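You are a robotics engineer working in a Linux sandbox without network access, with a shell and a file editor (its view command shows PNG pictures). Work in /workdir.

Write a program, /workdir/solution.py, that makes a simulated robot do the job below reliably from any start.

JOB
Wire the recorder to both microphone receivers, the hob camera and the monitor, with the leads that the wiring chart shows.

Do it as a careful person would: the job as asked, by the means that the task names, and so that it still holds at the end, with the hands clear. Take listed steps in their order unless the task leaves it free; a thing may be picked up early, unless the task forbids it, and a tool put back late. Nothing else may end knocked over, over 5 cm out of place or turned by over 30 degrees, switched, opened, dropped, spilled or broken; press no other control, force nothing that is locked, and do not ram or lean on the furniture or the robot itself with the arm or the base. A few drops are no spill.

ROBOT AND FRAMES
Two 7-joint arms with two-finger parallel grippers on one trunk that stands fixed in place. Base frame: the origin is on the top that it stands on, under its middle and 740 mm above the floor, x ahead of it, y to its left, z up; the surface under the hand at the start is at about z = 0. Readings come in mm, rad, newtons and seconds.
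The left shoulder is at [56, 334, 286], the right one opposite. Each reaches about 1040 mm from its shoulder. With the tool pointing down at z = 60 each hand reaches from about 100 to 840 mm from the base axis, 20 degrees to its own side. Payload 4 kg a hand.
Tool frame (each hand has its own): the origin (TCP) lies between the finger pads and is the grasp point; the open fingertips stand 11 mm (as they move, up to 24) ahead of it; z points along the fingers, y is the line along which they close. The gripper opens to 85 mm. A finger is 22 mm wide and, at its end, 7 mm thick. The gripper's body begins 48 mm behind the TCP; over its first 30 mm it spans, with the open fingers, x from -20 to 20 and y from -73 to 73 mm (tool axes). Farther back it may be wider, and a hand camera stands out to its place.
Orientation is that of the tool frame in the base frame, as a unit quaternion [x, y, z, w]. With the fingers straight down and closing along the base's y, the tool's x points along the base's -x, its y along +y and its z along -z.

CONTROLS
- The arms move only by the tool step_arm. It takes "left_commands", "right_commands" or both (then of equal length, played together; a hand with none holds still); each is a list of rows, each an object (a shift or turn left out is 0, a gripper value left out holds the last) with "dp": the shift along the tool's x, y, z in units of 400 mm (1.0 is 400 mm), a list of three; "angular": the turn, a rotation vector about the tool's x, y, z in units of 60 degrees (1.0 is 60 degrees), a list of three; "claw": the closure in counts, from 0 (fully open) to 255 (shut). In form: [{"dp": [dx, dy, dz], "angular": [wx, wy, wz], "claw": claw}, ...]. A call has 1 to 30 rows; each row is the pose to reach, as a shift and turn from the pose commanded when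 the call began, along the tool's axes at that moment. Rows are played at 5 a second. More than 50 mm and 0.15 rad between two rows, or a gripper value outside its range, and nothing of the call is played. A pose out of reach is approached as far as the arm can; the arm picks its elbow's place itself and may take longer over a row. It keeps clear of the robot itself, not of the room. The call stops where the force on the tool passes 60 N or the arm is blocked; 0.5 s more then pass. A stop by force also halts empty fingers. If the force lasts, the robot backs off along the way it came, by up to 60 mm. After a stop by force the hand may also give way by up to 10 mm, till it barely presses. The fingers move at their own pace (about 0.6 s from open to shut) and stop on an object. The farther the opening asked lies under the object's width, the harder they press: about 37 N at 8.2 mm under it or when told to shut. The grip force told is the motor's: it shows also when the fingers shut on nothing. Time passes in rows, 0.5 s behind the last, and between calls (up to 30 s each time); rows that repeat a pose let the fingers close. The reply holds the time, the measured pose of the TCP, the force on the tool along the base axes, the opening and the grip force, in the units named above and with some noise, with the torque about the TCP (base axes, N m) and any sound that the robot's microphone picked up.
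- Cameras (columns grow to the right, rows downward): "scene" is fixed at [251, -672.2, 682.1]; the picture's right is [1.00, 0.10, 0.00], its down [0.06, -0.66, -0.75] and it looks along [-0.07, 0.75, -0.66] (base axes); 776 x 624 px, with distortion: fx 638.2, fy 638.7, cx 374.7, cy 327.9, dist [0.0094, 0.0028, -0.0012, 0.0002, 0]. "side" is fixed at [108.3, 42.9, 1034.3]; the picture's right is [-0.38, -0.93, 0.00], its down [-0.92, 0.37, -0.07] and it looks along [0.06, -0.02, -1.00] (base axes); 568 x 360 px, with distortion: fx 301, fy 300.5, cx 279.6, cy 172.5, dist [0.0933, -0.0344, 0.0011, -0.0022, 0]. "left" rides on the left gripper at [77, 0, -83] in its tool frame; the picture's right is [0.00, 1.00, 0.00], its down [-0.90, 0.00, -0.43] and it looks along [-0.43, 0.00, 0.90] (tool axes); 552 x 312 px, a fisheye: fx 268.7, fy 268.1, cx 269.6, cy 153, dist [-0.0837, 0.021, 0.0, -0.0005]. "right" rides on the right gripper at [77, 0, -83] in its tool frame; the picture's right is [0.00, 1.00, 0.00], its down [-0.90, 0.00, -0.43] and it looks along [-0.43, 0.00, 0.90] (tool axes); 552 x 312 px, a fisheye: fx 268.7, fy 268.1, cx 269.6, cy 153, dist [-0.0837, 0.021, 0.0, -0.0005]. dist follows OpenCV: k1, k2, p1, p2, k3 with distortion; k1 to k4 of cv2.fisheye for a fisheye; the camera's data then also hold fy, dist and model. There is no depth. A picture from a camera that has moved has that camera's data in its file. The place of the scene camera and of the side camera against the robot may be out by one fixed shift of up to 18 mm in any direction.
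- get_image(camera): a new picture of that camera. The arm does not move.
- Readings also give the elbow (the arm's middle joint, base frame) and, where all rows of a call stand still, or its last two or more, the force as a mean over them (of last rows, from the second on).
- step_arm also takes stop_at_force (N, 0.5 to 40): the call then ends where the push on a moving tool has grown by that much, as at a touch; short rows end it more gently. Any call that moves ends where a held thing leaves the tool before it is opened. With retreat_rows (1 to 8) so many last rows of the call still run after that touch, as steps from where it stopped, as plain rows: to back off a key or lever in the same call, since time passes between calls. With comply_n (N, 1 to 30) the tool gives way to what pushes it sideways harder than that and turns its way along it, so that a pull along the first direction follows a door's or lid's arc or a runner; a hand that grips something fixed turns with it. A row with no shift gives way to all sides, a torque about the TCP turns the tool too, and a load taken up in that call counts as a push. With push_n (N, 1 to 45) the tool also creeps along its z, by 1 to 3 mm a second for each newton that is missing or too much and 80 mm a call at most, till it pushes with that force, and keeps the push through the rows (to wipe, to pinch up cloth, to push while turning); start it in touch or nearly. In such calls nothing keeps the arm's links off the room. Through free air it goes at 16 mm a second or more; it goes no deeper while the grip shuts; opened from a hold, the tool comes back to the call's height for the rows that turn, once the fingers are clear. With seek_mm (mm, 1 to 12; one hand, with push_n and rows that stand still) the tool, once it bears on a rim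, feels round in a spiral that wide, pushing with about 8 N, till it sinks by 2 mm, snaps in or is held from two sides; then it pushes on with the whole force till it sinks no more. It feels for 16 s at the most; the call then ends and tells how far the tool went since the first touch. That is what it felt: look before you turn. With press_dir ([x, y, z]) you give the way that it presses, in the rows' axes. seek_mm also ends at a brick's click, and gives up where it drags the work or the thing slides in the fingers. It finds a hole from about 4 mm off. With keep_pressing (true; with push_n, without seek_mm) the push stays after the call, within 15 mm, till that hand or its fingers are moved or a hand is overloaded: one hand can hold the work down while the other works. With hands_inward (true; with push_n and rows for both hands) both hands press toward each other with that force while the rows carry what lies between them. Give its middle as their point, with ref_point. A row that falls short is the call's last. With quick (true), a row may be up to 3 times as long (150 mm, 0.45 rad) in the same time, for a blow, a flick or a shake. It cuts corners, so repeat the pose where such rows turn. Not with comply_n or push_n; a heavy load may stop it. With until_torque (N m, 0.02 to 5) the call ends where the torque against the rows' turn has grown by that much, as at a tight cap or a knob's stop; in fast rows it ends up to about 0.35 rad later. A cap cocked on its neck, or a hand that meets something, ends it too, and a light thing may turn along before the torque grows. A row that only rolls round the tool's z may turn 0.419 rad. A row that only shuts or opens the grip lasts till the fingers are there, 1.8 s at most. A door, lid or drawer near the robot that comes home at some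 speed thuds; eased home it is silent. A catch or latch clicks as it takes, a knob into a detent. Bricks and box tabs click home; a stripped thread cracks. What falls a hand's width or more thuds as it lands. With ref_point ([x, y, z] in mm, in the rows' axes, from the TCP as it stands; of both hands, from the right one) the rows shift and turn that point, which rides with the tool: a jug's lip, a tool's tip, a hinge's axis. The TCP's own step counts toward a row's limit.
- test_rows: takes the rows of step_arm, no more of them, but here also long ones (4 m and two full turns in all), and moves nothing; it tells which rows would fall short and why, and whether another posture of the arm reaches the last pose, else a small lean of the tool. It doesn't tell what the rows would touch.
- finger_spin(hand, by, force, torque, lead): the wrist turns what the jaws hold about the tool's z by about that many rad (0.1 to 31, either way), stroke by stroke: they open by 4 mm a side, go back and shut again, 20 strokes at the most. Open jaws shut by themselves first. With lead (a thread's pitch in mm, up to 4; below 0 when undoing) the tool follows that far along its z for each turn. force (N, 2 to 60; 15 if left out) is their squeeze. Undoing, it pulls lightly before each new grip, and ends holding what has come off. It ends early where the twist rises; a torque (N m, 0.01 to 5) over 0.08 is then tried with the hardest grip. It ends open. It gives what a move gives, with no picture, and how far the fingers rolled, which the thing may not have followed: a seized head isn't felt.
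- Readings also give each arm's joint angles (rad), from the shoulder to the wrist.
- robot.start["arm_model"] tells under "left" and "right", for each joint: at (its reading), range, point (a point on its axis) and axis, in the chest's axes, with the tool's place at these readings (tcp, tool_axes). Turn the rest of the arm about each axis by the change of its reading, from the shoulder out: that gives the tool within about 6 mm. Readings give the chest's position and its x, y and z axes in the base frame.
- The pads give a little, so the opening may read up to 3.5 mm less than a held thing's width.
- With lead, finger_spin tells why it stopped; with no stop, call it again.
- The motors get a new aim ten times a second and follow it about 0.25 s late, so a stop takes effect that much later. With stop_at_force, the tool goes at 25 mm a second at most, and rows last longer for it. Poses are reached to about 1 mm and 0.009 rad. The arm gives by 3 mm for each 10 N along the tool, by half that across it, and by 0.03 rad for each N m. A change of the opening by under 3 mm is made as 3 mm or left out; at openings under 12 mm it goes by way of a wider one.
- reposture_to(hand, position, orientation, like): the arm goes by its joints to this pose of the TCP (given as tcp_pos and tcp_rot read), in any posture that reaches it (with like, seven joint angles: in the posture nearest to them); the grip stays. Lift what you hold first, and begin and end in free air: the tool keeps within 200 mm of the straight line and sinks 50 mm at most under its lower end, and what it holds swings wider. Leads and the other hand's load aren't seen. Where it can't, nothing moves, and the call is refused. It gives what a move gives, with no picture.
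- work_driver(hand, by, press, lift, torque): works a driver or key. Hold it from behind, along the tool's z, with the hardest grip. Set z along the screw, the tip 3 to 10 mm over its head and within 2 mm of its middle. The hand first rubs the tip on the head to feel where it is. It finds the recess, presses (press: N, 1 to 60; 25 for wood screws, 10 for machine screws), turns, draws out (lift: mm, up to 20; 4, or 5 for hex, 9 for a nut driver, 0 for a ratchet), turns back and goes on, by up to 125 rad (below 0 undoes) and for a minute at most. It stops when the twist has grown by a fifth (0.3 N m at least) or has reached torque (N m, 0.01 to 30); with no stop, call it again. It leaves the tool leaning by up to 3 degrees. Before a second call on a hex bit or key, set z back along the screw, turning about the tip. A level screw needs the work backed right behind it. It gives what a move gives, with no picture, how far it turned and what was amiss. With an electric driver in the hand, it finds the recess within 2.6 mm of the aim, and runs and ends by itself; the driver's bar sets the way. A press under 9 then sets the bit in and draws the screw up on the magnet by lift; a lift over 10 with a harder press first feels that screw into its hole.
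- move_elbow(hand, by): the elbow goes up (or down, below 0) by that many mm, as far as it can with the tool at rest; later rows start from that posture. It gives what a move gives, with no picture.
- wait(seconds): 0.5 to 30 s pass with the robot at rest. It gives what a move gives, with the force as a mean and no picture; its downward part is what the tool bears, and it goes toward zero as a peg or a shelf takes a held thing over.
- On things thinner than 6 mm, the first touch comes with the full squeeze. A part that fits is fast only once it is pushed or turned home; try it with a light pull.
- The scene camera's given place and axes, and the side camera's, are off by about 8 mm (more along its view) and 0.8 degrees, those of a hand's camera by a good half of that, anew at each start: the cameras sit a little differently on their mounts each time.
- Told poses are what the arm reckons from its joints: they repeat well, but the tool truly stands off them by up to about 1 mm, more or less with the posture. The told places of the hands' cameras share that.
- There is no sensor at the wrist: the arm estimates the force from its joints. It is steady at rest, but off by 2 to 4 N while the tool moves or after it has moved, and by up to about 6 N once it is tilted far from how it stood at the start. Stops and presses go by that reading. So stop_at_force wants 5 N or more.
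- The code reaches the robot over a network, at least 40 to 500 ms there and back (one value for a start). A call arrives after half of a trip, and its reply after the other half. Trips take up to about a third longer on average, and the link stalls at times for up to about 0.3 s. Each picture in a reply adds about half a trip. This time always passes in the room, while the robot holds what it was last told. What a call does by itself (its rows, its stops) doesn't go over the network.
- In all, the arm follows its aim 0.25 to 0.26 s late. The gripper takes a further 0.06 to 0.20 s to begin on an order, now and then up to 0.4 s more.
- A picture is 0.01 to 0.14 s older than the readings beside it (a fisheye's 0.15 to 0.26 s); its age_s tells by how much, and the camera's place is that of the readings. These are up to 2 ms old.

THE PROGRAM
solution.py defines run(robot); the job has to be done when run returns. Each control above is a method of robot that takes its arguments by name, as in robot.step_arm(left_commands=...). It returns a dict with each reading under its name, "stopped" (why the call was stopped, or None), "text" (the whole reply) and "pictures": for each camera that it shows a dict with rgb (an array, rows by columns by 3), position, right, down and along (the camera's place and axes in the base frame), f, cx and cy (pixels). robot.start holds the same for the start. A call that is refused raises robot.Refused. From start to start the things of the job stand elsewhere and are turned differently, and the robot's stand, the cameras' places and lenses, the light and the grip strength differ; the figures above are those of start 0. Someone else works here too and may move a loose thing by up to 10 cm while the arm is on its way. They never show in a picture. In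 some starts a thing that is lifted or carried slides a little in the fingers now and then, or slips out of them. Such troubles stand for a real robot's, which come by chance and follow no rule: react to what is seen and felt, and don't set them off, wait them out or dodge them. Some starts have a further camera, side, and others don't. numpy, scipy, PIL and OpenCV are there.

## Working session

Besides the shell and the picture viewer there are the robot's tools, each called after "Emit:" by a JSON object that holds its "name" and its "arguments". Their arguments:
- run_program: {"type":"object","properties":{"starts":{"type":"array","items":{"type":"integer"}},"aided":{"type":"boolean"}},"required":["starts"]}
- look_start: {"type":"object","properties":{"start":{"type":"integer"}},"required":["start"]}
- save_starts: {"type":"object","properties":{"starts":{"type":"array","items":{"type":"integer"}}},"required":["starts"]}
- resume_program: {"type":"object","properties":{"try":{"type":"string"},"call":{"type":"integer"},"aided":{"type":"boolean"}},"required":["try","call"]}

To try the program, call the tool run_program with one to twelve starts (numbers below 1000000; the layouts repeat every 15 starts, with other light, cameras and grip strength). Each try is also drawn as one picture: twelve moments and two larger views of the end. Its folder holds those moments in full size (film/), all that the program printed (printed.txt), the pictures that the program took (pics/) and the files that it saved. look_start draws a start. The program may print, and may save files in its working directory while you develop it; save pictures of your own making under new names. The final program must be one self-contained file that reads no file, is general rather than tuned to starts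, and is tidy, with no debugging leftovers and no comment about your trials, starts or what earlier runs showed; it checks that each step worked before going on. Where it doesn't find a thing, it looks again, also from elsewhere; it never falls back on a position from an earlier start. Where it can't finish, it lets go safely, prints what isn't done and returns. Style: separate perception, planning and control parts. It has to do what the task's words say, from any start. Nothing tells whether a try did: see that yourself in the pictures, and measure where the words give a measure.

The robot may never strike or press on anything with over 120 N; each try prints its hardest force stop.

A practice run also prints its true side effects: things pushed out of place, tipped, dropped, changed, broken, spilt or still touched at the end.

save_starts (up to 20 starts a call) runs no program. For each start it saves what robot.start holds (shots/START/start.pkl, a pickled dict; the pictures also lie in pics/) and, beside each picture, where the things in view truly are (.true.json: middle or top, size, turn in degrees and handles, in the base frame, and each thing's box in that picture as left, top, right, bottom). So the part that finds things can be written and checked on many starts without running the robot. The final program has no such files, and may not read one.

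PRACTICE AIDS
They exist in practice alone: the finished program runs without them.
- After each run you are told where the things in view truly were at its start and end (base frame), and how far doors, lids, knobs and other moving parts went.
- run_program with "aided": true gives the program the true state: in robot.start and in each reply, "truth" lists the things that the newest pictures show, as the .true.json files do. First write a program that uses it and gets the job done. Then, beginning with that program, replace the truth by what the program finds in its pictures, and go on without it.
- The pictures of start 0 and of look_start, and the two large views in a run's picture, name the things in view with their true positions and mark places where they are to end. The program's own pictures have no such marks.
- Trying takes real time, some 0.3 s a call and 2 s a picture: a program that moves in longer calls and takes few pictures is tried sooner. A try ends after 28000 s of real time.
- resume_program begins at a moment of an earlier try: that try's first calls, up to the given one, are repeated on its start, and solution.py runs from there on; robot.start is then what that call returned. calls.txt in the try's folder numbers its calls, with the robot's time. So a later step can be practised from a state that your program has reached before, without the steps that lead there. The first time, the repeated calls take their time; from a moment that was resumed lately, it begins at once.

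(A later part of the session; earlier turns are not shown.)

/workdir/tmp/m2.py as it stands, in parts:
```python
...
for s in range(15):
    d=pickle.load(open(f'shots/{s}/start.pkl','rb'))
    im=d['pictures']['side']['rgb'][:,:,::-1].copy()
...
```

Emit:
{"name": "run_program", "arguments": {"starts": [0]}}

```text
start 0: the program ran to its end; ended at 15 s after 19 calls; force stops 0; side effects: none; picture: runs/004_start0/film.png
truly, at the start (base frame, mm): blue lead middle [192.0, 317.0, 4.0]; blue jack plug middle [234.0, 172.0, 8.0], turned -178.0 degrees; blue jack plug middle [192.0, 154.0, 8.0], turned -175.0 degrees; red lead middle [153.0, 249.0, 3.0]; red jack plug middle [109.0, 97.0, 8.0], turned 155.0 degrees; red jack plug middle [66.0, 118.0, 8.0], turned 156.0 degrees; yellow lead middle [224.0, -139.0, 5.0]; yellow video plug middle [254.0, 4.0, 6.0], turned 0.0 degrees; yellow video plug middle [206.0, 9.0, 6.0], turned -7.0 degrees; green lead middle [191.0, -208.0, 3.0]; green video plug middle [120.0, -81.0, 6.0], turned 38.0 degrees; green video plug middle [87.0, -103.0, 6.0], turned 35.0 degrees; wiring chart middle [614.0, -50.0, 178.0], turned -94.0 degrees
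truly, at the end (base frame, mm): blue lead middle [192.0, 317.0, 4.0]; blue jack plug middle [234.0, 172.0, 8.0], turned -178.0 degrees; blue jack plug middle [192.0, 154.0, 8.0], turned -175.0 degrees; red lead middle [153.0, 249.0, 3.0]; red jack plug middle [109.0, 97.0, 8.0], turned 155.0 degrees; red jack plug middle [66.0, 118.0, 8.0], turned 156.0 degrees; yellow lead middle [224.0, -139.0, 5.0]; yellow video plug middle [254.0, 4.0, 6.0], turned 0.0 degrees; yellow video plug middle [206.0, 9.0, 6.0], turned -7.0 degrees; green lead middle [191.0, -208.0, 3.0]; green video plug middle [120.0, -81.0, 6.0], turned 38.0 degrees; green video plug middle [87.0, -103.0, 6.0], turned 35.0 degrees; wiring chart middle [614.0, -50.0, 178.0], turned -94.0 degrees
move right [ 300. -100.  280.] rows 5 real 0.8 clock 1.8 None [299.0, -100.2, 279.6] [-0.047, 0.183, -0.939, 1.831, 0.159, 1.206, 2.203] []
img 0.63 ['stopped', 'text', 'taken', 'pictures'] taken
taken
move right [300.   0. 150.] rows 5 real 0.89 clock 3.9 None [300.2, 0.1, 150.1] [1.018, 0.394, -0.298, 2.094, 0.857, 0.733, 1.183] []
img 0.79 ['stopped', 'text', 'taken', 'pictures'] taken
move right [280.  30.  80.] rows 2 real 0.48 clock 5.2 None [280.9, 29.7, 79.7] [1.468, 0.595, 0.108, 2.122, 0.998, 0.55, 0.862] []
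img 0.87 ['stopped', 'text', 'taken', 'pictures'] taken
move right [280. -30.  80.] rows 2 real 0.47 clock 6.5 None [279.9, -30.1, 80.3] [1.515, 0.534, 0.213, 2.318, 1.204, 0.431, 0.665] []
img 0.54 ['stopped', 'text', 'taken', 'pictures'] taken
move right [280. -30.  80.] rows 1 real 0.68 clock 8.2 None [279.7, -30.2, 80.1] [1.513, 0.536, 0.209, 2.316, 1.197, 0.435, 0.667] []
img 0.56 ['stopped', 'text', 'taken', 'pictures'] taken
move right [280. -30.  80.] rows 1 real 0.57 clock 9.7 None [279.7, -30.2, 80.1] [1.513, 0.536, 0.209, 2.316, 1.197, 0.435, 0.667] []
img 0.54 ['stopped', 'text', 'taken', 'pictures'] taken
move right [280. -30.  80.] rows 1 real 0.6 clock 11.4 None [279.6, -30.2, 80.0] [1.513, 0.536, 0.209, 2.316, 1.199, 0.435, 0.667] []
move right [280.  30. 100.] rows 5 real 1.04 clock 13.3 None [279.9, 30.1, 100.0] [0.648, 0.613, -0.548, 1.874, 0.449, 0.777, 1.702] []
img 0.61 ['stopped', 'text', 'taken', 'pictures'] taken
move right [260.  10.  40.] rows 2 real 0.48 clock 14.6 None [260.1, 10.8, 39.8] [0.721, 0.686, -0.456, 2.011, 0.553, 0.565, 1.58] []
img 0.55 ['stopped', 'text', 'taken', 'pictures'] taken
img 0.8 ['stopped', 'text', 'taken', 'pictures'] taken
img 0.41 ['stopped', 'text', 'taken', 'pictures'] taken
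```

```bash
cd /workdir; ls runs/004_start0 runs/004_start0/pics | head -60; cat runs/004_start0/calls.txt | cut -c1-150 | head -5; cat > tmp/mont.py <<'E'
import sys,cv2,numpy as np,os
def mont(files,cols,scale,out,gain=1.0):
    ims=[]
    for f in files:
        im=cv2.imread(f) if isinstance(f,str) else f
        im=cv2.resize(im,None,fx=scale,fy=scale,interpolation=cv2.INTER_CUBIC if scale>1 else cv2.INTER_AREA)
        im=np.clip(im*float(gain),0,255).astype(np.uint8)
        if isinstance(f,str): cv2.putText(im,os.path.basename(f)[:-4],(5,15),0,.5,(0,255,255),1)
        ims.append(im)
    H=max(i.shape[0] for i in ims);W=max(i.shape[1] for i in ims)
    ims=[cv2.copyMakeBorder(i,0,H-i.shape[0],0,W-i.shape[1],0) for i in ims]
    while len(ims)%cols: ims.append(ims[0]*0)
    cv2.imwrite(out,np.vstack([np.hstack(ims[k:k+cols]) for k in range(0,len(ims),cols)]))
if __name__=='__main__':
    mont(sys.argv[4:],int(sys.argv[1]),float(sys.argv[2]),'/workdir/tmp/v.png',float(sys.argv[3]))
E
python3 tmp/mont.py 2 1.5 1.3 $(ls runs/004_start0/pics/*right.png | tail -8)
```

```text
runs/004_start0:
calls.txt
film
film.png
pics
printed.txt
shots.pkl
solution.py

runs/004_start0/pics:
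000_left.json
000_left.png
000_right.json
000_right.png
000_scene.json
000_scene.png
000_side.json
000_side.png
002_right.json
002_right.png
004_right.json
004_right.png
007_right.json
007_right.png
009_right.json
009_right.png
011_right.json
011_right.png
013_right.json
013_right.png
017_right.json
017_right.png
019_right.json
019_right.png
020_scene.json
020_scene.png
021_side.json
021_side.png
1 1.8 s step_arm
2 1.9 s get_image
3 3.9 s step_arm
4 4.1 s get_image
5 5.2 s step_arm
```

View /workdir/tmp/v.png

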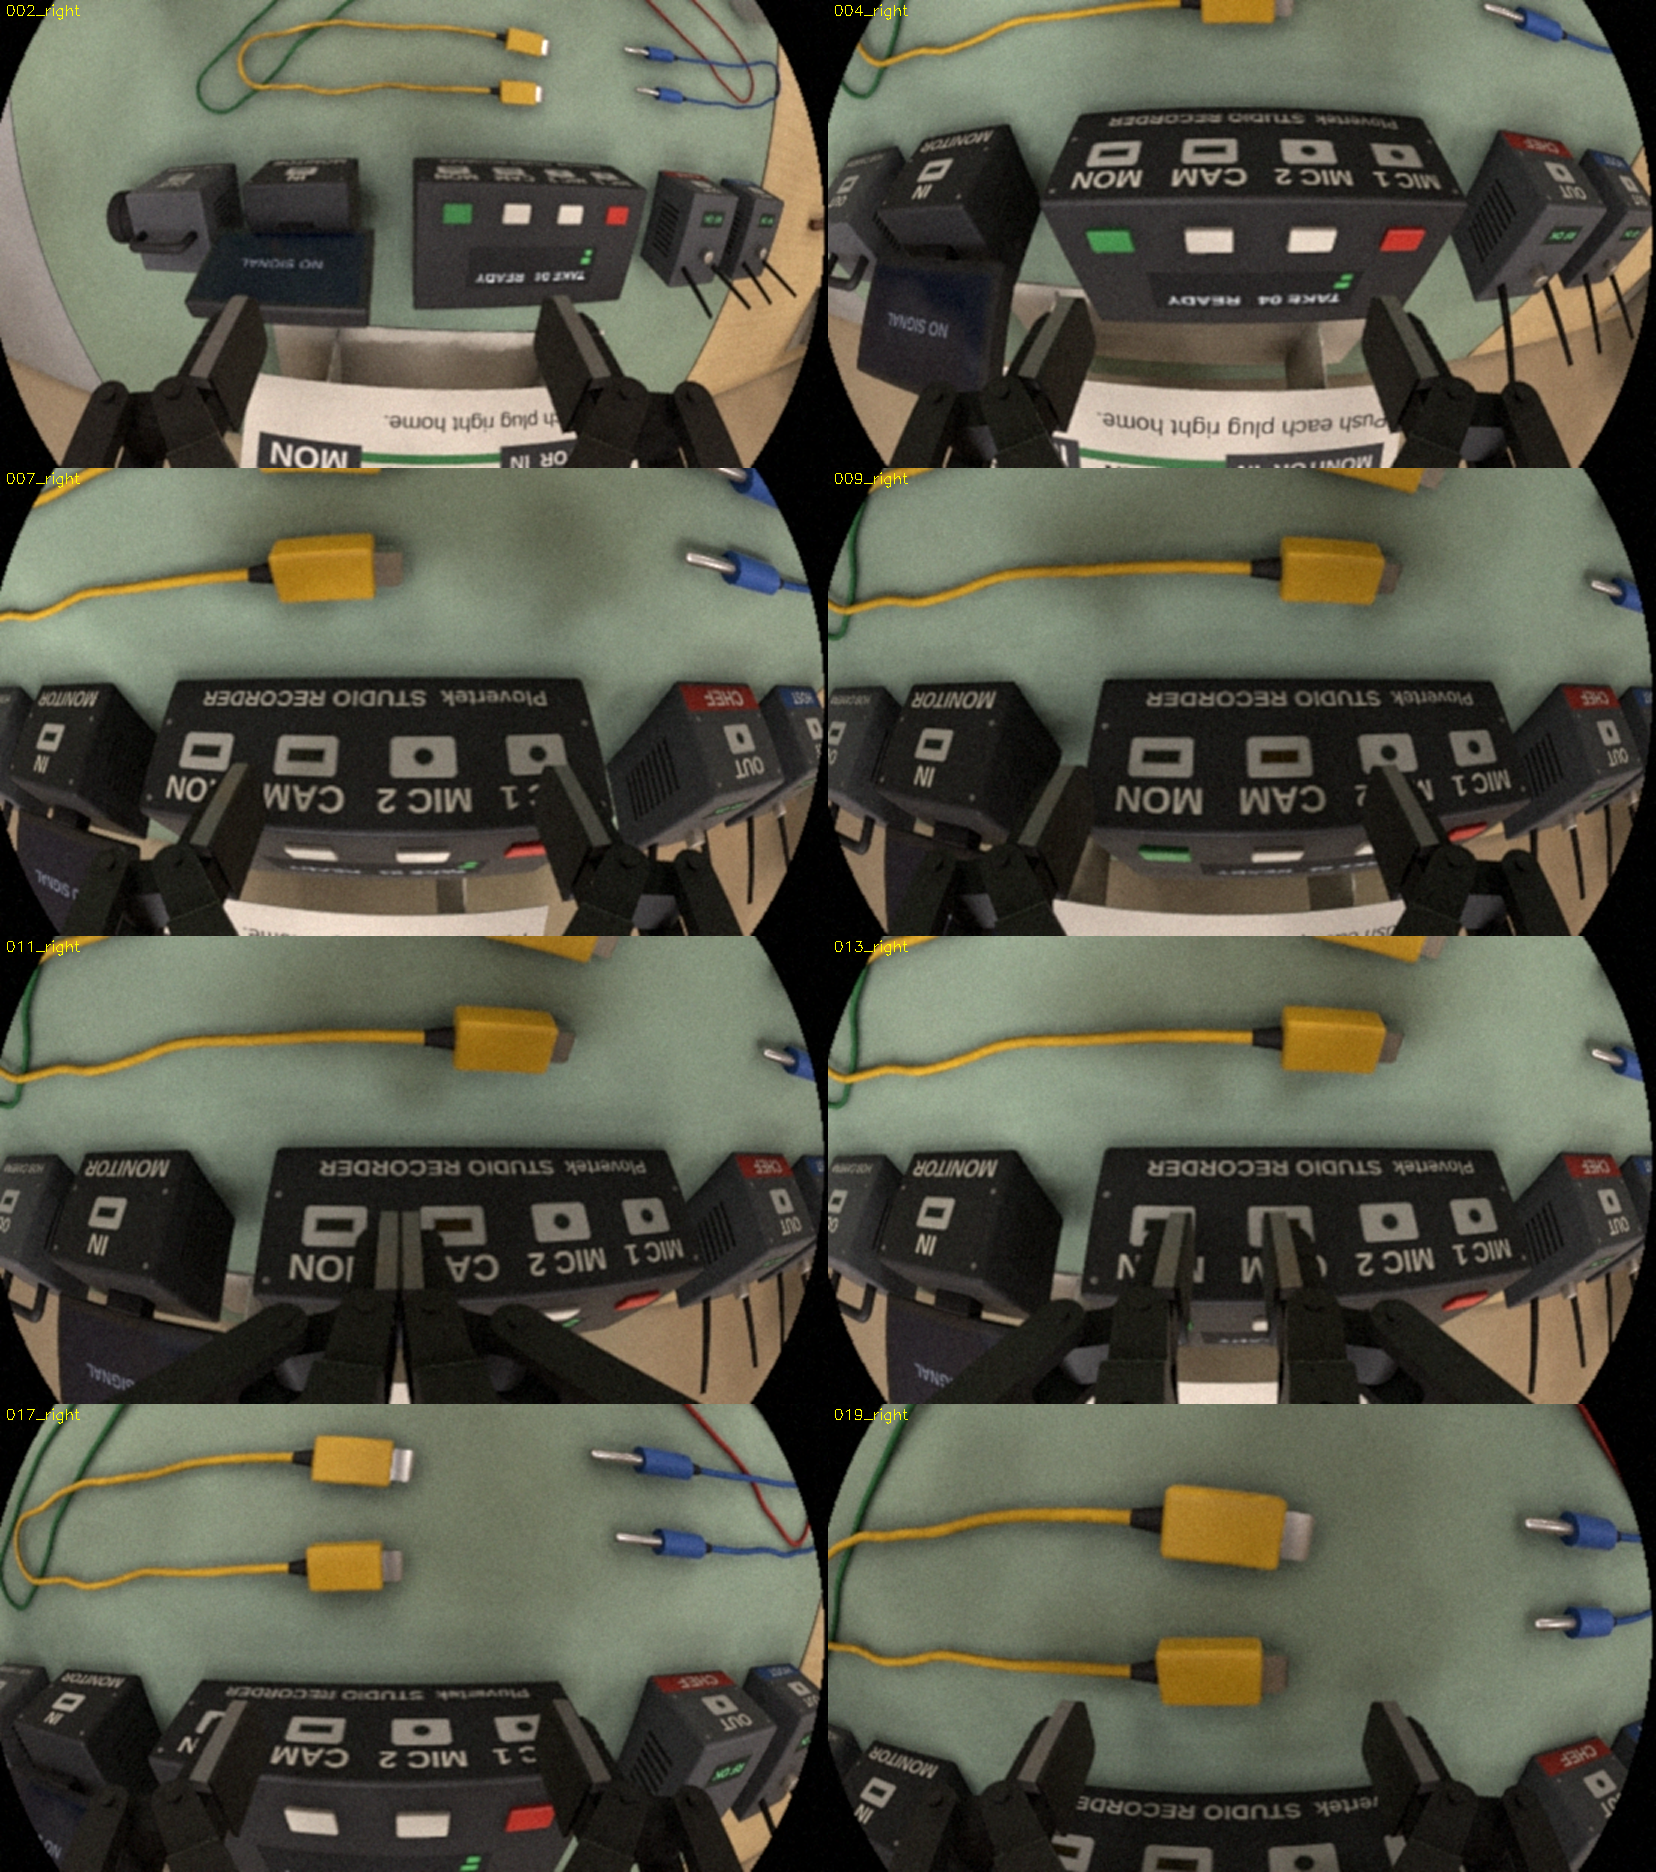

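```bash
cd /workdir
cat > tmp/cam.py <<'E'
import numpy as np,cv2,json,pickle
class Cam:
    def __init__(s,p):
        s.o=np.array(p['position'],float); s.R=np.array([p['right'],p['down'],p['along']],float).T
        u,_,v=np.linalg.svd(s.R); s.R=u@v
        s.f=np.array([p['f'],p.get('fy',p['f'])]); s.c=np.array([p['cx'],p['cy']]); s.d=np.array(p.get('dist',[0]*5),float); s.fish=p.get('model')=='fisheye'; s.rgb=p.get('rgb')
    def proj(s,P):
        q=(np.asarray(P,float)-s.o)@s.R
        if s.fish:
            r=np.hypot(q[...,0],q[...,1])+1e-9; t=np.arctan2(r,q[...,2]); t2=t*t
            td=t*(1+t2*(s.d[0]+t2*(s.d[1]+t2*(s.d[2]+t2*s.d[3]))))
            return q[...,:2]*(td/r)[...,None]*s.f+s.c
        x=q[...,0]/q[...,2];y=q[...,1]/q[...,2];r2=x*x+y*y;k=1+r2*(s.d[0]+r2*(s.d[1]+r2*s.d[4]))
        return np.stack([x*k+2*s.d[2]*x*y+s.d[3]*(r2+2*x*x),y*k+s.d[2]*(r2+2*y*y)+2*s.d[3]*x*y],-1)*s.f+s.c
    def ray(s,uv):
        K=np.array([[s.f[0],0,s.c[0]],[0,s.f[1],s.c[1]],[0,0,1]]); uv=np.asarray(uv,float).reshape(-1,1,2)
        n=(cv2.fisheye.undistortPoints(uv,K,s.d[:4]) if s.fish else cv2.undistortPoints(uv,K,s.d)).reshape(-1,2)
        v=np.c_[n,np.ones(len(n))]@s.R.T
        return v/np.linalg.norm(v,axis=1,keepdims=True)
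    def warp(s,o,u,v,w,h):
        j,i=np.meshgrid(np.arange(w),np.arange(h))
        m=s.proj(np.array(o,float)+j[...,None]*np.array(u,float)+i[...,None]*np.array(v,float)).astype(np.float32)
        return cv2.remap(s.rgb,m[...,0],m[...,1],cv2.INTER_CUBIC)
def load(f):
    p=json.load(open(f.replace('.png','.json'))); p['rgb']=cv2.imread(f)[:,:,::-1].copy(); return Cam(p)
def tri(cams,uvs):
    A=np.zeros((3,3));b=np.zeros(3)
    for c,uv in zip(cams,uvs):
        d=c.ray(uv)[0];M=np.eye(3)-np.outer(d,d);A+=M;b+=M@c.o
    P=np.linalg.solve(A,b); return P,[np.round(c.proj(P)-uv,1).tolist() for c,uv in zip(cams,uvs)]
E
cat > tmp/a.py <<'E'
import sys; sys.path.insert(0,'tmp')
from cam import *
C={k:load(f'runs/004_start0/pics/{k:03d}_right.png') for k in (2,4,7,9,11,13,17,19)}
def px(k,x,y):
    i=(2,4,7,9,11,13,17,19).index(k); return np.array([x-828*(i%2),y-468*(i//2)])/1.5-0.17
for name,obs in dict(mon=[(4,1114,153),(7,206,751),(9,1161,757)],cam=[(4,1209,150),(7,306,755),(9,1279,757),(17,316,1729)],mic2=[(4,1309,150),(7,424,756),(11,562,1220),(17,422,1730)],mic1=[(4,1397,155),(7,538,753),(11,647,1216)],monitor=[(4,938,169),(7,50,737),(9,934,744),(17,68,1702)],chef=[(4,1561,173),(7,741,737),(9,1592,733),(17,721,1704)]).items():
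    print(name,*tri([C[o[0]] for o in obs],[px(*o) for o in obs]))
E
python3 tmp/a.py
```

```text
mon [316.41624632 -58.77544719  43.64295404] [[-0.1, 0.2], [-0.2, -0.2], [0.3, -0.0]]
cam [317.77792901 -11.03092615  42.80754179] [[0.4, 0.8], [0.1, -0.1], [0.1, -0.2], [-0.6, -0.6]]
mic2 [317.56132686  37.59456364  42.40530387] [[0.3, 0.7], [0.2, -0.6], [-0.1, 0.6], [-0.4, -0.7]]
mic1 [317.11782638  85.318032    42.92970029] [[0.6, 0.0], [-0.6, 0.1], [-0.1, -0.1]]
monitor [ 316.23274514 -185.30754606   44.05345   ] [[-1.5, 0.8], [0.4, 0.1], [0.8, 0.5], [0.6, -1.2]]
chef [326.86815786 232.32986435  35.88850656] [[-2.0, 2.0], [-4.1, -1.4], [8.3, -2.0], [-2.4, 2.8]]
```

```bash
cd /workdir; cat > tmp/a.py <<'E'
import sys; sys.path.insert(0,'tmp')
from cam import *
C={k:load(f'runs/004_start0/pics/{k:03d}_right.png') for k in (2,4,7,9,11,13,17,19)}
s=1/6
ims=[C[k].warp([317,135,90],[0,-s,0],[0,0,-s],1500,570) for k in (7,11)]
im=np.clip(np.vstack(ims)*1.6,0,255).astype(np.uint8)[:,:,::-1].copy()
for k in range(0,1500,60): cv2.line(im,(k,0),(k,10),(0,255,255)); cv2.putText(im,str(135-k//6),(k,25),0,.4,(0,255,255))
for k in range(0,570,60): cv2.line(im,(0,k),(10,k),(0,255,255)); cv2.putText(im,str(90-k//6),(12,k),0,.4,(0,255,255))
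cv2.imwrite('tmp/v.png',im)
E
python3 tmp/a.py
```

```text
(no output)
```

View /workdir/tmp/v.png

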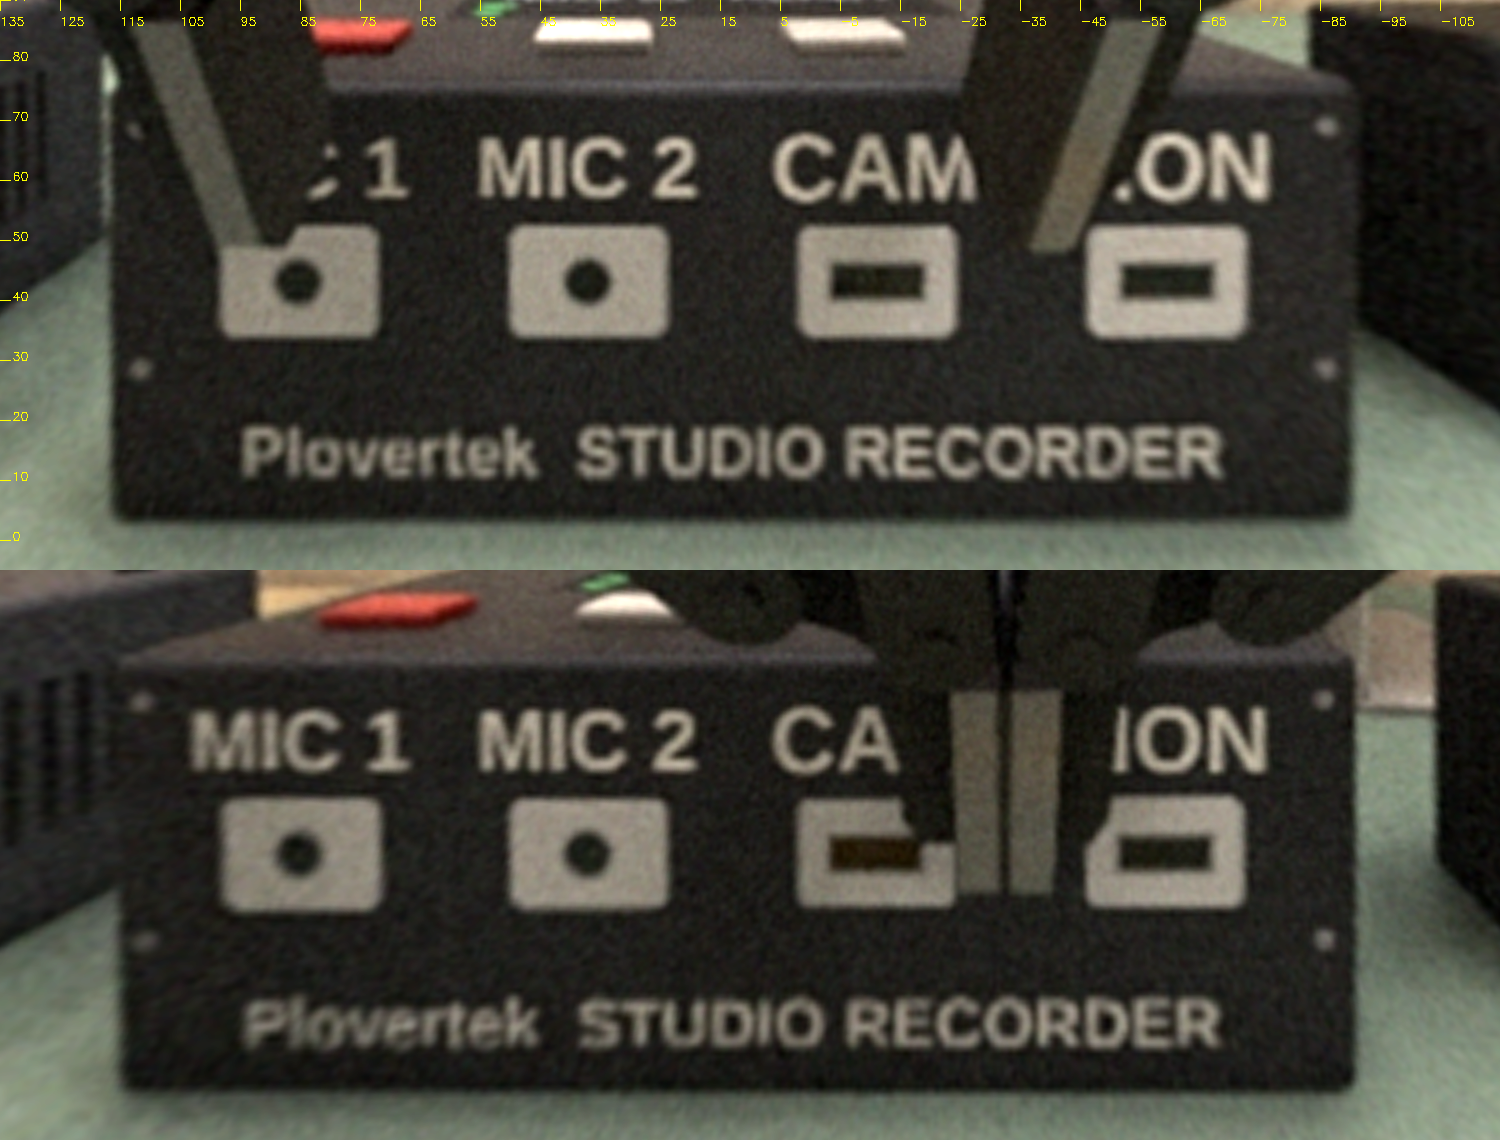

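```bash
cd /workdir; cat > tmp/a.py <<'E'
import sys; sys.path.insert(0,'tmp')
from cam import *
from mont import mont
ims=[]
for s,c in [(0,'side'),(2,'side'),(4,'side'),(7,'side'),(9,'side'),(10,'side'),(11,'side'),(12,'side'),(13,'side'),(14,'side')]:
    d=pickle.load(open(f'shots/{s}/start.pkl','rb'))
    C=Cam(d['pictures'][c]); y0=450+(300 if s in(5,6,8,11) else 0)
    im=C.warp([480,y0,72],[0,-1.1,0],[-1.1,0,0],820,260)[:,:,::-1].copy()
    im=np.clip(im*1.5,0,255).astype(np.uint8)
    cv2.line(im,(0,148),(820,148),(0,255,255),1)
    for y in range(y0//100*100,y0-900,-100): k=int((y0-y)/1.1); cv2.line(im,(k,0),(k,8),(0,255,255)); cv2.putText(im,str(y),(k,20),0,.4,(0,255,255))
    cv2.putText(im,str(s),(5,250),0,.8,(0,255,255),2)
    ims.append(im)
mont(ims,2,1,'tmp/v.png')
E
python3 tmp/a.py
```

```text
(no output)
```

View /workdir/tmp/v.png

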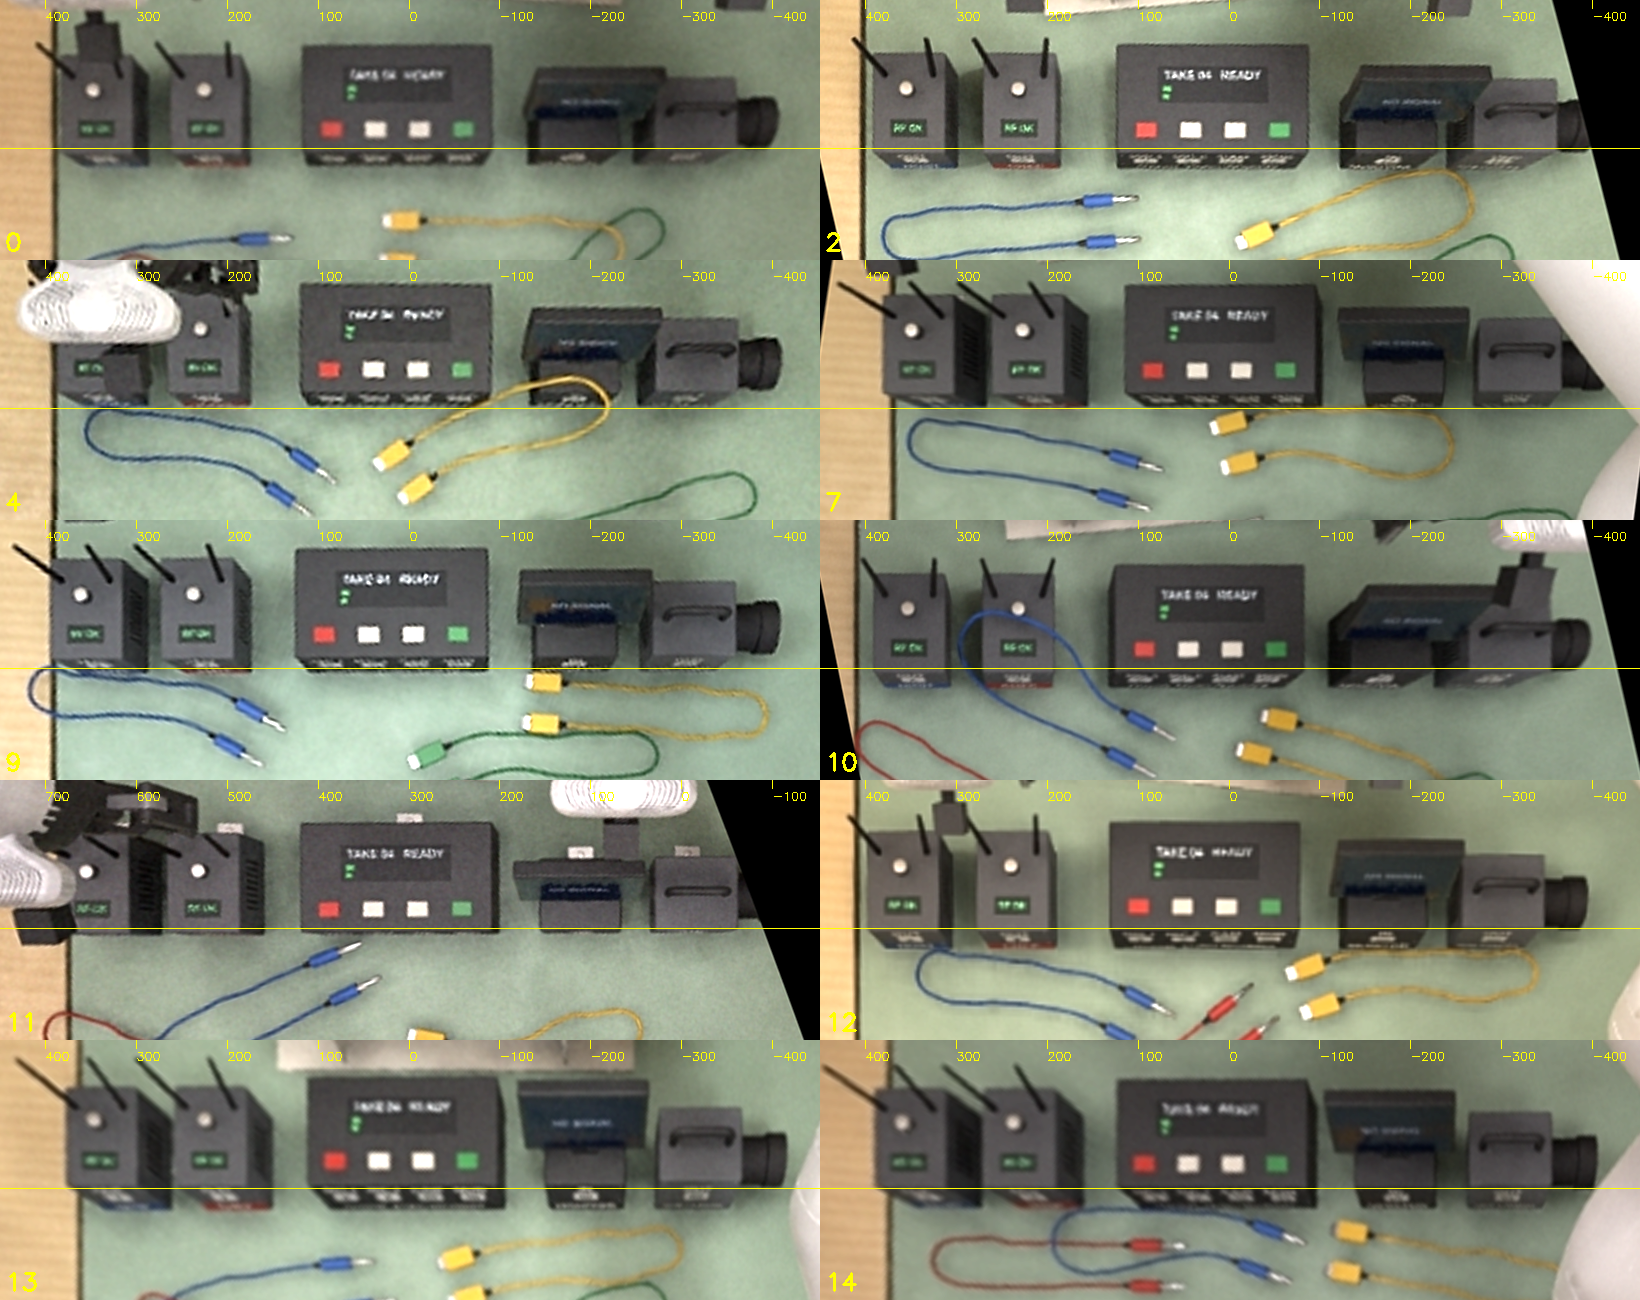

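```bash
cd /workdir
cat > tmp/a.py <<'E'
import sys; sys.path.insert(0,'tmp')
from cam import *
from scipy.spatial.transform import Rotation as Rot
np.set_printoptions(precision=3,suppress=True,linewidth=160)
S=pickle.load(open('runs/004_start0/shots.pkl','rb'))
d=pickle.load(open('shots/0/start.pkl','rb'))
def fk(m,q):
    R=np.eye(3);t=np.zeros(3)
    for p,a,q0,qi in zip(m['point'],m['axis'],m['at'],q):
        a=np.array(a)/np.linalg.norm(a);Ri=Rot.from_rotvec(a*(qi-q0)).as_matrix();p=np.array(p)
        t=t+R@(p-Ri@p);R=R@Ri
    return R@np.array(m['tcp'])+t+np.array(d['chest position']),R@np.array(m['tool_axes']).T
for r in S:
    if 'right' not in r['pictures']: continue
    C=Cam(r['pictures']['right']);st=r['state'];p=np.array(st['right_tcp_pos']);R=Rot.from_quat(st['right_tcp_rot']).as_matrix()
    pf,Rf=fk(d['arm_model']['right'],st['right_joint angles'])
    print(R.T@(C.o-p),Rot.from_matrix(R.T@C.R).as_rotvec(),'fk',pf-p,Rot.from_matrix(R.T@Rf).as_rotvec(),st['right_width'],st['right_wrist_force'],r['pictures']['right']['age_s'])
for s in range(0,15,2):
  d=pickle.load(open(f'shots/{s}/start.pkl','rb'))
  for h in('left','right'):
    C=Cam(d['pictures'][h]);p=np.array(d[h+'_tcp_pos']);R=Rot.from_quat(d[h+'_tcp_rot']).as_matrix()
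    print(s,h,R.T@(C.o-p),Rot.from_matrix(R.T@C.R).as_rotvec(),C.f,C.c,C.d)
d=pickle.load(open('shots/0/start.pkl','rb'))
for h in('left','right'):
    m=d['arm_model'][h];R=np.eye(3);t=np.zeros(3)
    for p,a,q0 in zip(m['point'],m['axis'],m['at']):
        a=np.array(a);print(h,R@np.array(p)+t,R@a);Ri=Rot.from_rotvec(a*(0-q0)).as_matrix();p=np.array(p);t=t+R@(p-Ri@p);R=R@Ri
    print(fk(m,np.zeros(7)))
E
python3 tmp/a.py
```

```text
[ 77.3    -0.045 -83.6  ] [-0.352 -0.349  1.543] fk [ 0.074 -0.055  0.074] [ 0.001 -0.001 -0.   ] 85.3 [-1.1, -0.5, 2.1] 0.235
[ 77.377   0.043 -83.773] [-0.349 -0.351  1.544] fk [-0.613  0.217  0.013] [-0.001 -0.001 -0.003] 85.3 [-0.4, -0.3, 2.9] 0.233
[ 77.368  -0.323 -84.441] [-0.353 -0.348  1.544] fk [-0.727  0.112  0.255] [-0.002  0.    -0.   ] 85.3 [0.4, -0.3, 0.7] 0.214
[ 77.323   0.128 -83.723] [-0.349 -0.35   1.545] fk [-0.133  0.042 -0.219] [-0.001  0.    -0.   ] 85.3 [-1.3, -0.9, 1.3] 0.215
[ 77.46   -0.286 -83.687] [-0.35  -0.349  1.544] fk [-0.203 -0.307 -0.57 ] [0.    0.001 0.001] 0.0 [-1.0, -0.3, 1.3] 0.222
[ 77.46   -0.286 -83.687] [-0.35  -0.349  1.544] fk [-0.203 -0.307 -0.57 ] [0.    0.001 0.001] 22.0 [-1.1, -0.3, 1.3] 0.21
[ 77.499  -0.167 -83.666] [-0.35  -0.346  1.544] fk [0.028 0.194 0.094] [-0.002  0.001 -0.002] 85.3 [0.0, -0.8, 1.7] 0.219
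[ 77.965  -0.568 -84.012] [-0.351 -0.348  1.544] fk [-0.493  0.532  0.166] [-0.003  0.001 -0.002] 85.3 [2.2, -0.5, 1.7] 0.219
0 left [ 77.264  -0.236 -81.746] [-0.352 -0.35   1.544] [268.7 268.1] [269.6 153. ] [-0.084  0.021  0.    -0.001]
0 right [ 77.801  -0.444 -83.3  ] [-0.352 -0.349  1.544] [268.7 268.1] [269.6 153. ] [-0.084  0.021  0.    -0.001]
2 left [ 77.299   0.655 -81.7  ] [-0.351 -0.349  1.544] [268.7 268.1] [269.6 153. ] [-0.084  0.021  0.    -0.001]
2 right [ 77.8   0.9 -84. ] [-0.35  -0.349  1.542] [268.7 268.1] [269.6 153. ] [-0.084  0.021  0.    -0.001]
4 left [ 76.3  -0.5 -81.8] [-0.349 -0.349  1.543] [268.7 268.1] [269.6 153. ] [-0.084  0.021  0.    -0.001]
4 right [ 76.433  -0.8   -83.753] [-0.349 -0.348  1.543] [268.7 268.1] [269.6 153. ] [-0.084  0.021  0.    -0.001]
6 left [ 77.5  -0.6 -81.5] [-0.348 -0.349  1.541] [268.7 268.1] [269.6 153. ] [-0.084  0.021  0.    -0.001]
6 right [ 77.868  -0.232 -83.745] [-0.347 -0.35   1.541] [268.7 268.1] [269.6 153. ] [-0.084  0.021  0.    -0.001]
8 left [ 77.2     0.736 -82.102] [-0.349 -0.35   1.542] [268.7 268.1] [269.6 153. ] [-0.084  0.021  0.    -0.001]
8 right [ 77.2     1.067 -83.698] [-0.348 -0.351  1.542] [268.7 268.1] [269.6 153. ] [-0.084  0.021  0.    -0.001]
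10 left [ 76.237   0.5   -81.353] [-0.347 -0.349  1.542] [268.7 268.1] [269.6 153. ] [-0.084  0.021  0.    -0.001]
10 right [ 76.898   0.854 -83.9  ] [-0.349 -0.35   1.543] [268.7 268.1] [269.6 153. ] [-0.084  0.021  0.    -0.001]
12 left [ 76.898   0.791 -81.602] [-0.349 -0.349  1.542] [268.7 268.1] [269.6 153. ] [-0.084  0.021  0.    -0.001]
12 right [ 76.33    1.153 -84.153] [-0.349 -0.347  1.543] [268.7 268.1] [269.6 153. ] [-0.084  0.021  0.    -0.001]
14 left [ 76.936   0.536 -82.155] [-0.35  -0.346  1.542] [268.7 268.1] [269.6 153. ] [-0.084  0.021  0.    -0.001]
14 right [ 77.497   0.91  -83.6  ] [-0.35  -0.348  1.541] [268.7 268.1] [269.6 153. ] [-0.084  0.021  0.    -0.001]
left [  60.   330.  -128.3] [ 0.  0. -1.]
left [ 60.067 335.381   0.   ] [0. 1. 0.]
left [ 59.925 341.749 210.334] [-0.  0.  1.]
left [ 59.889 335.39  420.754] [-0.  1. -0.]
left [ 59.874 329.052 629.251] [-0. -0.  1.]
left [ 59.862 328.895 735.114] [-0.  1. -0.]
left [ 59.815 328.672 902.614] [-0.  0.  1.]
(array([  59.75 ,  328.485, 1330.315]), array([[-1., -0., -0.],
       [ 0., -1.,  0.],
       [-0.,  0.,  1.]]))
right [  60.  -330.  -128.3] [0. 0. 1.]
right [  59.988 -335.412   -0.   ] [-0.  1.  0.]
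right [  59.952 -341.735  210.432] [-0. -0. -1.]
right [  60.011 -335.379  420.772] [-0.  1. -0.]
right [  59.984 -329.05   629.12 ] [-0. -0. -1.]
right [  59.961 -328.846  735.089] [-0.  1.  0.]
right [  59.958 -328.647  902.589] [ 0.  0. -1.]
(array([  59.869, -328.837, 1330.289]), array([[-1.,  0., -0.],
       [-0., -1., -0.],
       [-0., -0.,  1.]]))
```

```bash
cd /workdir; cat > tmp/kin.py <<'E'
import numpy as np
from scipy.spatial.transform import Rotation as Rot
def rot(a,t):
    K=np.array([[0,-a[2],a[1]],[a[2],0,-a[0]],[-a[1],a[0],0]]);return np.eye(3)+np.sin(t)*K+(1-np.cos(t))*K@K
def down(yaw=0,tilt=0):
    return Rot.from_euler('z',yaw,degrees=True).as_matrix()@Rot.from_euler('y',-tilt,degrees=True).as_matrix()@np.diag([-1.,1,-1])
class Kin:
    def __init__(s,start,h):
        m=start['arm_model'][h];c=np.array(start['chest position']);s.P=np.array(m['point'])+c;s.A=np.array(m['axis']);s.A/=np.linalg.norm(s.A,axis=1)[:,None]
        s.q0=np.array(m['at']);s.t=np.array(m['tcp'])+c;s.R=np.array(m['tool_axes']).T;s.lim=np.array(m['range'])
    def fk(s,q):
        R=np.eye(3);t=np.zeros(3);P=[];A=[]
        for p,a,d in zip(s.P,s.A,q-s.q0):
            P.append(R@p+t);A.append(R@a);Ri=rot(a,d);t=t+R@(p-Ri@p);R=R@Ri
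        return R@s.t+t,R@s.R,np.array(P),np.array(A)
    def ik(s,q,p,R,W=np.ones(7)):
        q=np.array(q,float)
        for i in range(30):
            p0,R0,P,A=s.fk(q);e=np.r_[(p-p0)/1000,Rot.from_matrix(R@R0.T).as_rotvec()]
            if np.abs(e).max()<1e-5:break
            J=np.r_[np.cross(A,p0-P).T/1000,A.T]*W;q=q+W*(J.T@np.linalg.solve(J@J.T+1e-6*np.eye(6),e))
        return q
E
cat > tmp/a.py <<'E'
import sys; sys.path.insert(0,'tmp')
from kin import *
import pickle
np.set_printoptions(precision=3,suppress=True,linewidth=160)
d=pickle.load(open('shots/0/start.pkl','rb'));K=Kin(d,'right')
S=[s['state'] for s in pickle.load(open('runs/004_start0/shots.pkl','rb'))]
q=K.q0
for st in S[:8]:
    p=np.array(st['right_tcp_pos']);R=Rot.from_quat(st['right_tcp_rot']).as_matrix()
    p0,R0,_,_=K.fk(q);w=Rot.from_matrix(R@R0.T).as_rotvec()
    for t in np.linspace(0,1,11)[1:]: q=K.ik(q,p0+t*(p-p0),Rot.from_rotvec(w*t).as_matrix()@R0)
    print(q,K.fk(q)[2][3]);q=np.array(st['right_joint angles']);print(q,st['right_elbow']);print()
E
python3 tmp/a.py
```

```text
[-0.052  0.184 -0.944  1.831  0.16   1.206  2.202] [ 131.461 -341.854  700.284]
[-0.047  0.183 -0.939  1.831  0.159  1.206  2.203] [131.1, -340.9, 700.0]

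[ 0.762  0.459 -0.644  2.084  1.     0.861  1.049] [ 196.889 -208.64   664.593]
[ 1.018  0.394 -0.298  2.094  0.857  0.733  1.183] [148.9, -196.9, 674.9]

[ 1.264  0.608 -0.169  2.113  1.143  0.686  0.736] [ 137.368 -103.476  631.631]
[1.468 0.595 0.108 2.122 0.998 0.55  0.862] [89.9, -95.0, 634.1]

[1.521 0.534 0.22  2.317 1.197 0.429 0.672] [  76.252 -115.325  647.138]
[1.515 0.534 0.213 2.318 1.204 0.431 0.665] [78.1, -114.8, 647.1]

[1.513 0.535 0.209 2.315 1.195 0.436 0.672] [  77.765 -115.28   647.039]
[1.513 0.536 0.209 2.316 1.197 0.435 0.667] [78.1, -114.8, 647.1]

[1.512 0.535 0.208 2.315 1.195 0.437 0.671] [  78.003 -115.336  647.06 ]
[1.513 0.536 0.209 2.316 1.197 0.435 0.667] [78.1, -114.8, 647.1]

[ 0.733  0.584 -0.42   1.877  0.346  0.751  1.795] [ 234.819 -180.756  638.055]
[ 0.648  0.613 -0.548  1.874  0.449  0.777  1.702] [254.9, -190.9, 632.1]

[ 0.726  0.685 -0.449  2.01   0.547  0.566  1.584] [ 261.432 -159.348  613.236]
[ 0.721  0.686 -0.456  2.011  0.553  0.565  1.58 ] [263.0, -160.0, 612.9]
```

```bash
cd /workdir; cat > solution.py <<'E'
import numpy as np, time, os, pickle, sys
sys.path.insert(0,'/workdir/tmp')
from exp import *
def run(robot):
    a=A(robot)
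    # yellow plug at (254,4), pointing +y
    R=down(90,15)
    a.move('right',[254,4,150],down(45,10),claw=140)
    a.move('right',[254,0,70],R); a.look('right')
    tip=np.array([254,4-2,1.])
    p=tip+[0,0,11*np.sin(np.radians(15))]-R[:,2]*23.5
    a.move('right',p+[0,0,12],R); a.look('right')
    a.move('right',p-[0,0,5],R,stop_at_force=5); a.look('right')
    p1,_=pose(a.r,'right')
    a.move('right',p1+[0,0,1.5],R); 
    a.move('right',p1+[0,0,1.5],R,claw=255); a.look('right')
    a.move('right',p1+[0,0,35],R); a.look('right')
    R=down(0,15)
    a.move('right',[250,-10,p1[2]+1.5+34+25],R); a.look('right'); 
    a.move('right',[250,-10,p1[2]+1.5+34],R); a.look('right'); a.look('scene');a.look('side')
    a.move('right',[278,-10,p1[2]+1.5+34],R); a.look('right')
    a.move('right',[310,-10,p1[2]+1.5+34],R,stop_at_force=6); a.look('right')
    a.call('step_arm',right_commands=[{}]*10,push_n=25,seek_mm=4,press_dir=(R.T@[1,0,0]).tolist()); a.look('right'); a.look('scene')
    a.call('wait',seconds=0.5)
    p1,_=pose(a.r,'right')
    a.move('right',p1,R,claw=140); a.look('right')
    a.move('right',p1+[0,0,60],R); a.look('right'); a.look('scene');a.look('side')
    a.save()
E
cat > tmp/exp.py <<'E'
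import numpy as np,time,pickle
from kin import *
np.set_printoptions(precision=2,suppress=True,linewidth=160)
def pose(r,h):
    return np.array(r[h+'_tcp_pos'],float), Rot.from_quat(r[h+'_tcp_rot']).as_matrix()
class A:
    def __init__(s,robot):
        s.robot=robot; s.r=robot.start; s.shots=[]; s.h='right'; s.n=0
    def rows(s,h,p,R,claw=None,step=40):
        p0,R0=pose(s.r,h); p=np.array(p,float)
        d=R0.T@(p-p0); w=Rot.from_matrix(R0.T@R).as_rotvec()
        n=max(1,int(np.ceil(max(np.linalg.norm(d)/step,np.linalg.norm(w)/0.13))))
        rows=[dict(dp=(d*k/n/400).tolist(),angular=(w*k/n/np.radians(60)).tolist()) for k in list(range(1,n+1))+[n]]
        if claw is not None:
            for x in rows: x['claw']=claw
        return rows
    def move(s,h,p,R,claw=None,step=40,**kw):
        s.h=h; print('->',np.array(p,float),end=' ')
        s.call('step_arm',**{h+'_commands':s.rows(h,p,R,claw,step)},**kw)
    def call(s,name,**kw):
        s.n+=1
        s.r=r=getattr(s.robot,name)(**kw); h=s.h
        extra={k:v for k,v in r.items() if not k.startswith(('left','right','chest')) and k not in('text','clock','stopped','pictures','truth')}
        print(s.n,r['clock'],r['stopped'] or '',r[h+'_tcp_pos'],'F',r[h+'_wrist_force'],'w',r[h+'_width'],r[h+'_gripper_force'],extra or '')
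    def look(s,c):
        s.n+=1
        r=s.robot.get_image(camera=c); r['state']={k:v for k,v in s.r.items() if k!='pictures'}
        s.shots.append(r); return r
    def save(s): pickle.dump(s.shots,open('shots.pkl','wb'))
E
```

```text
(no output)
```

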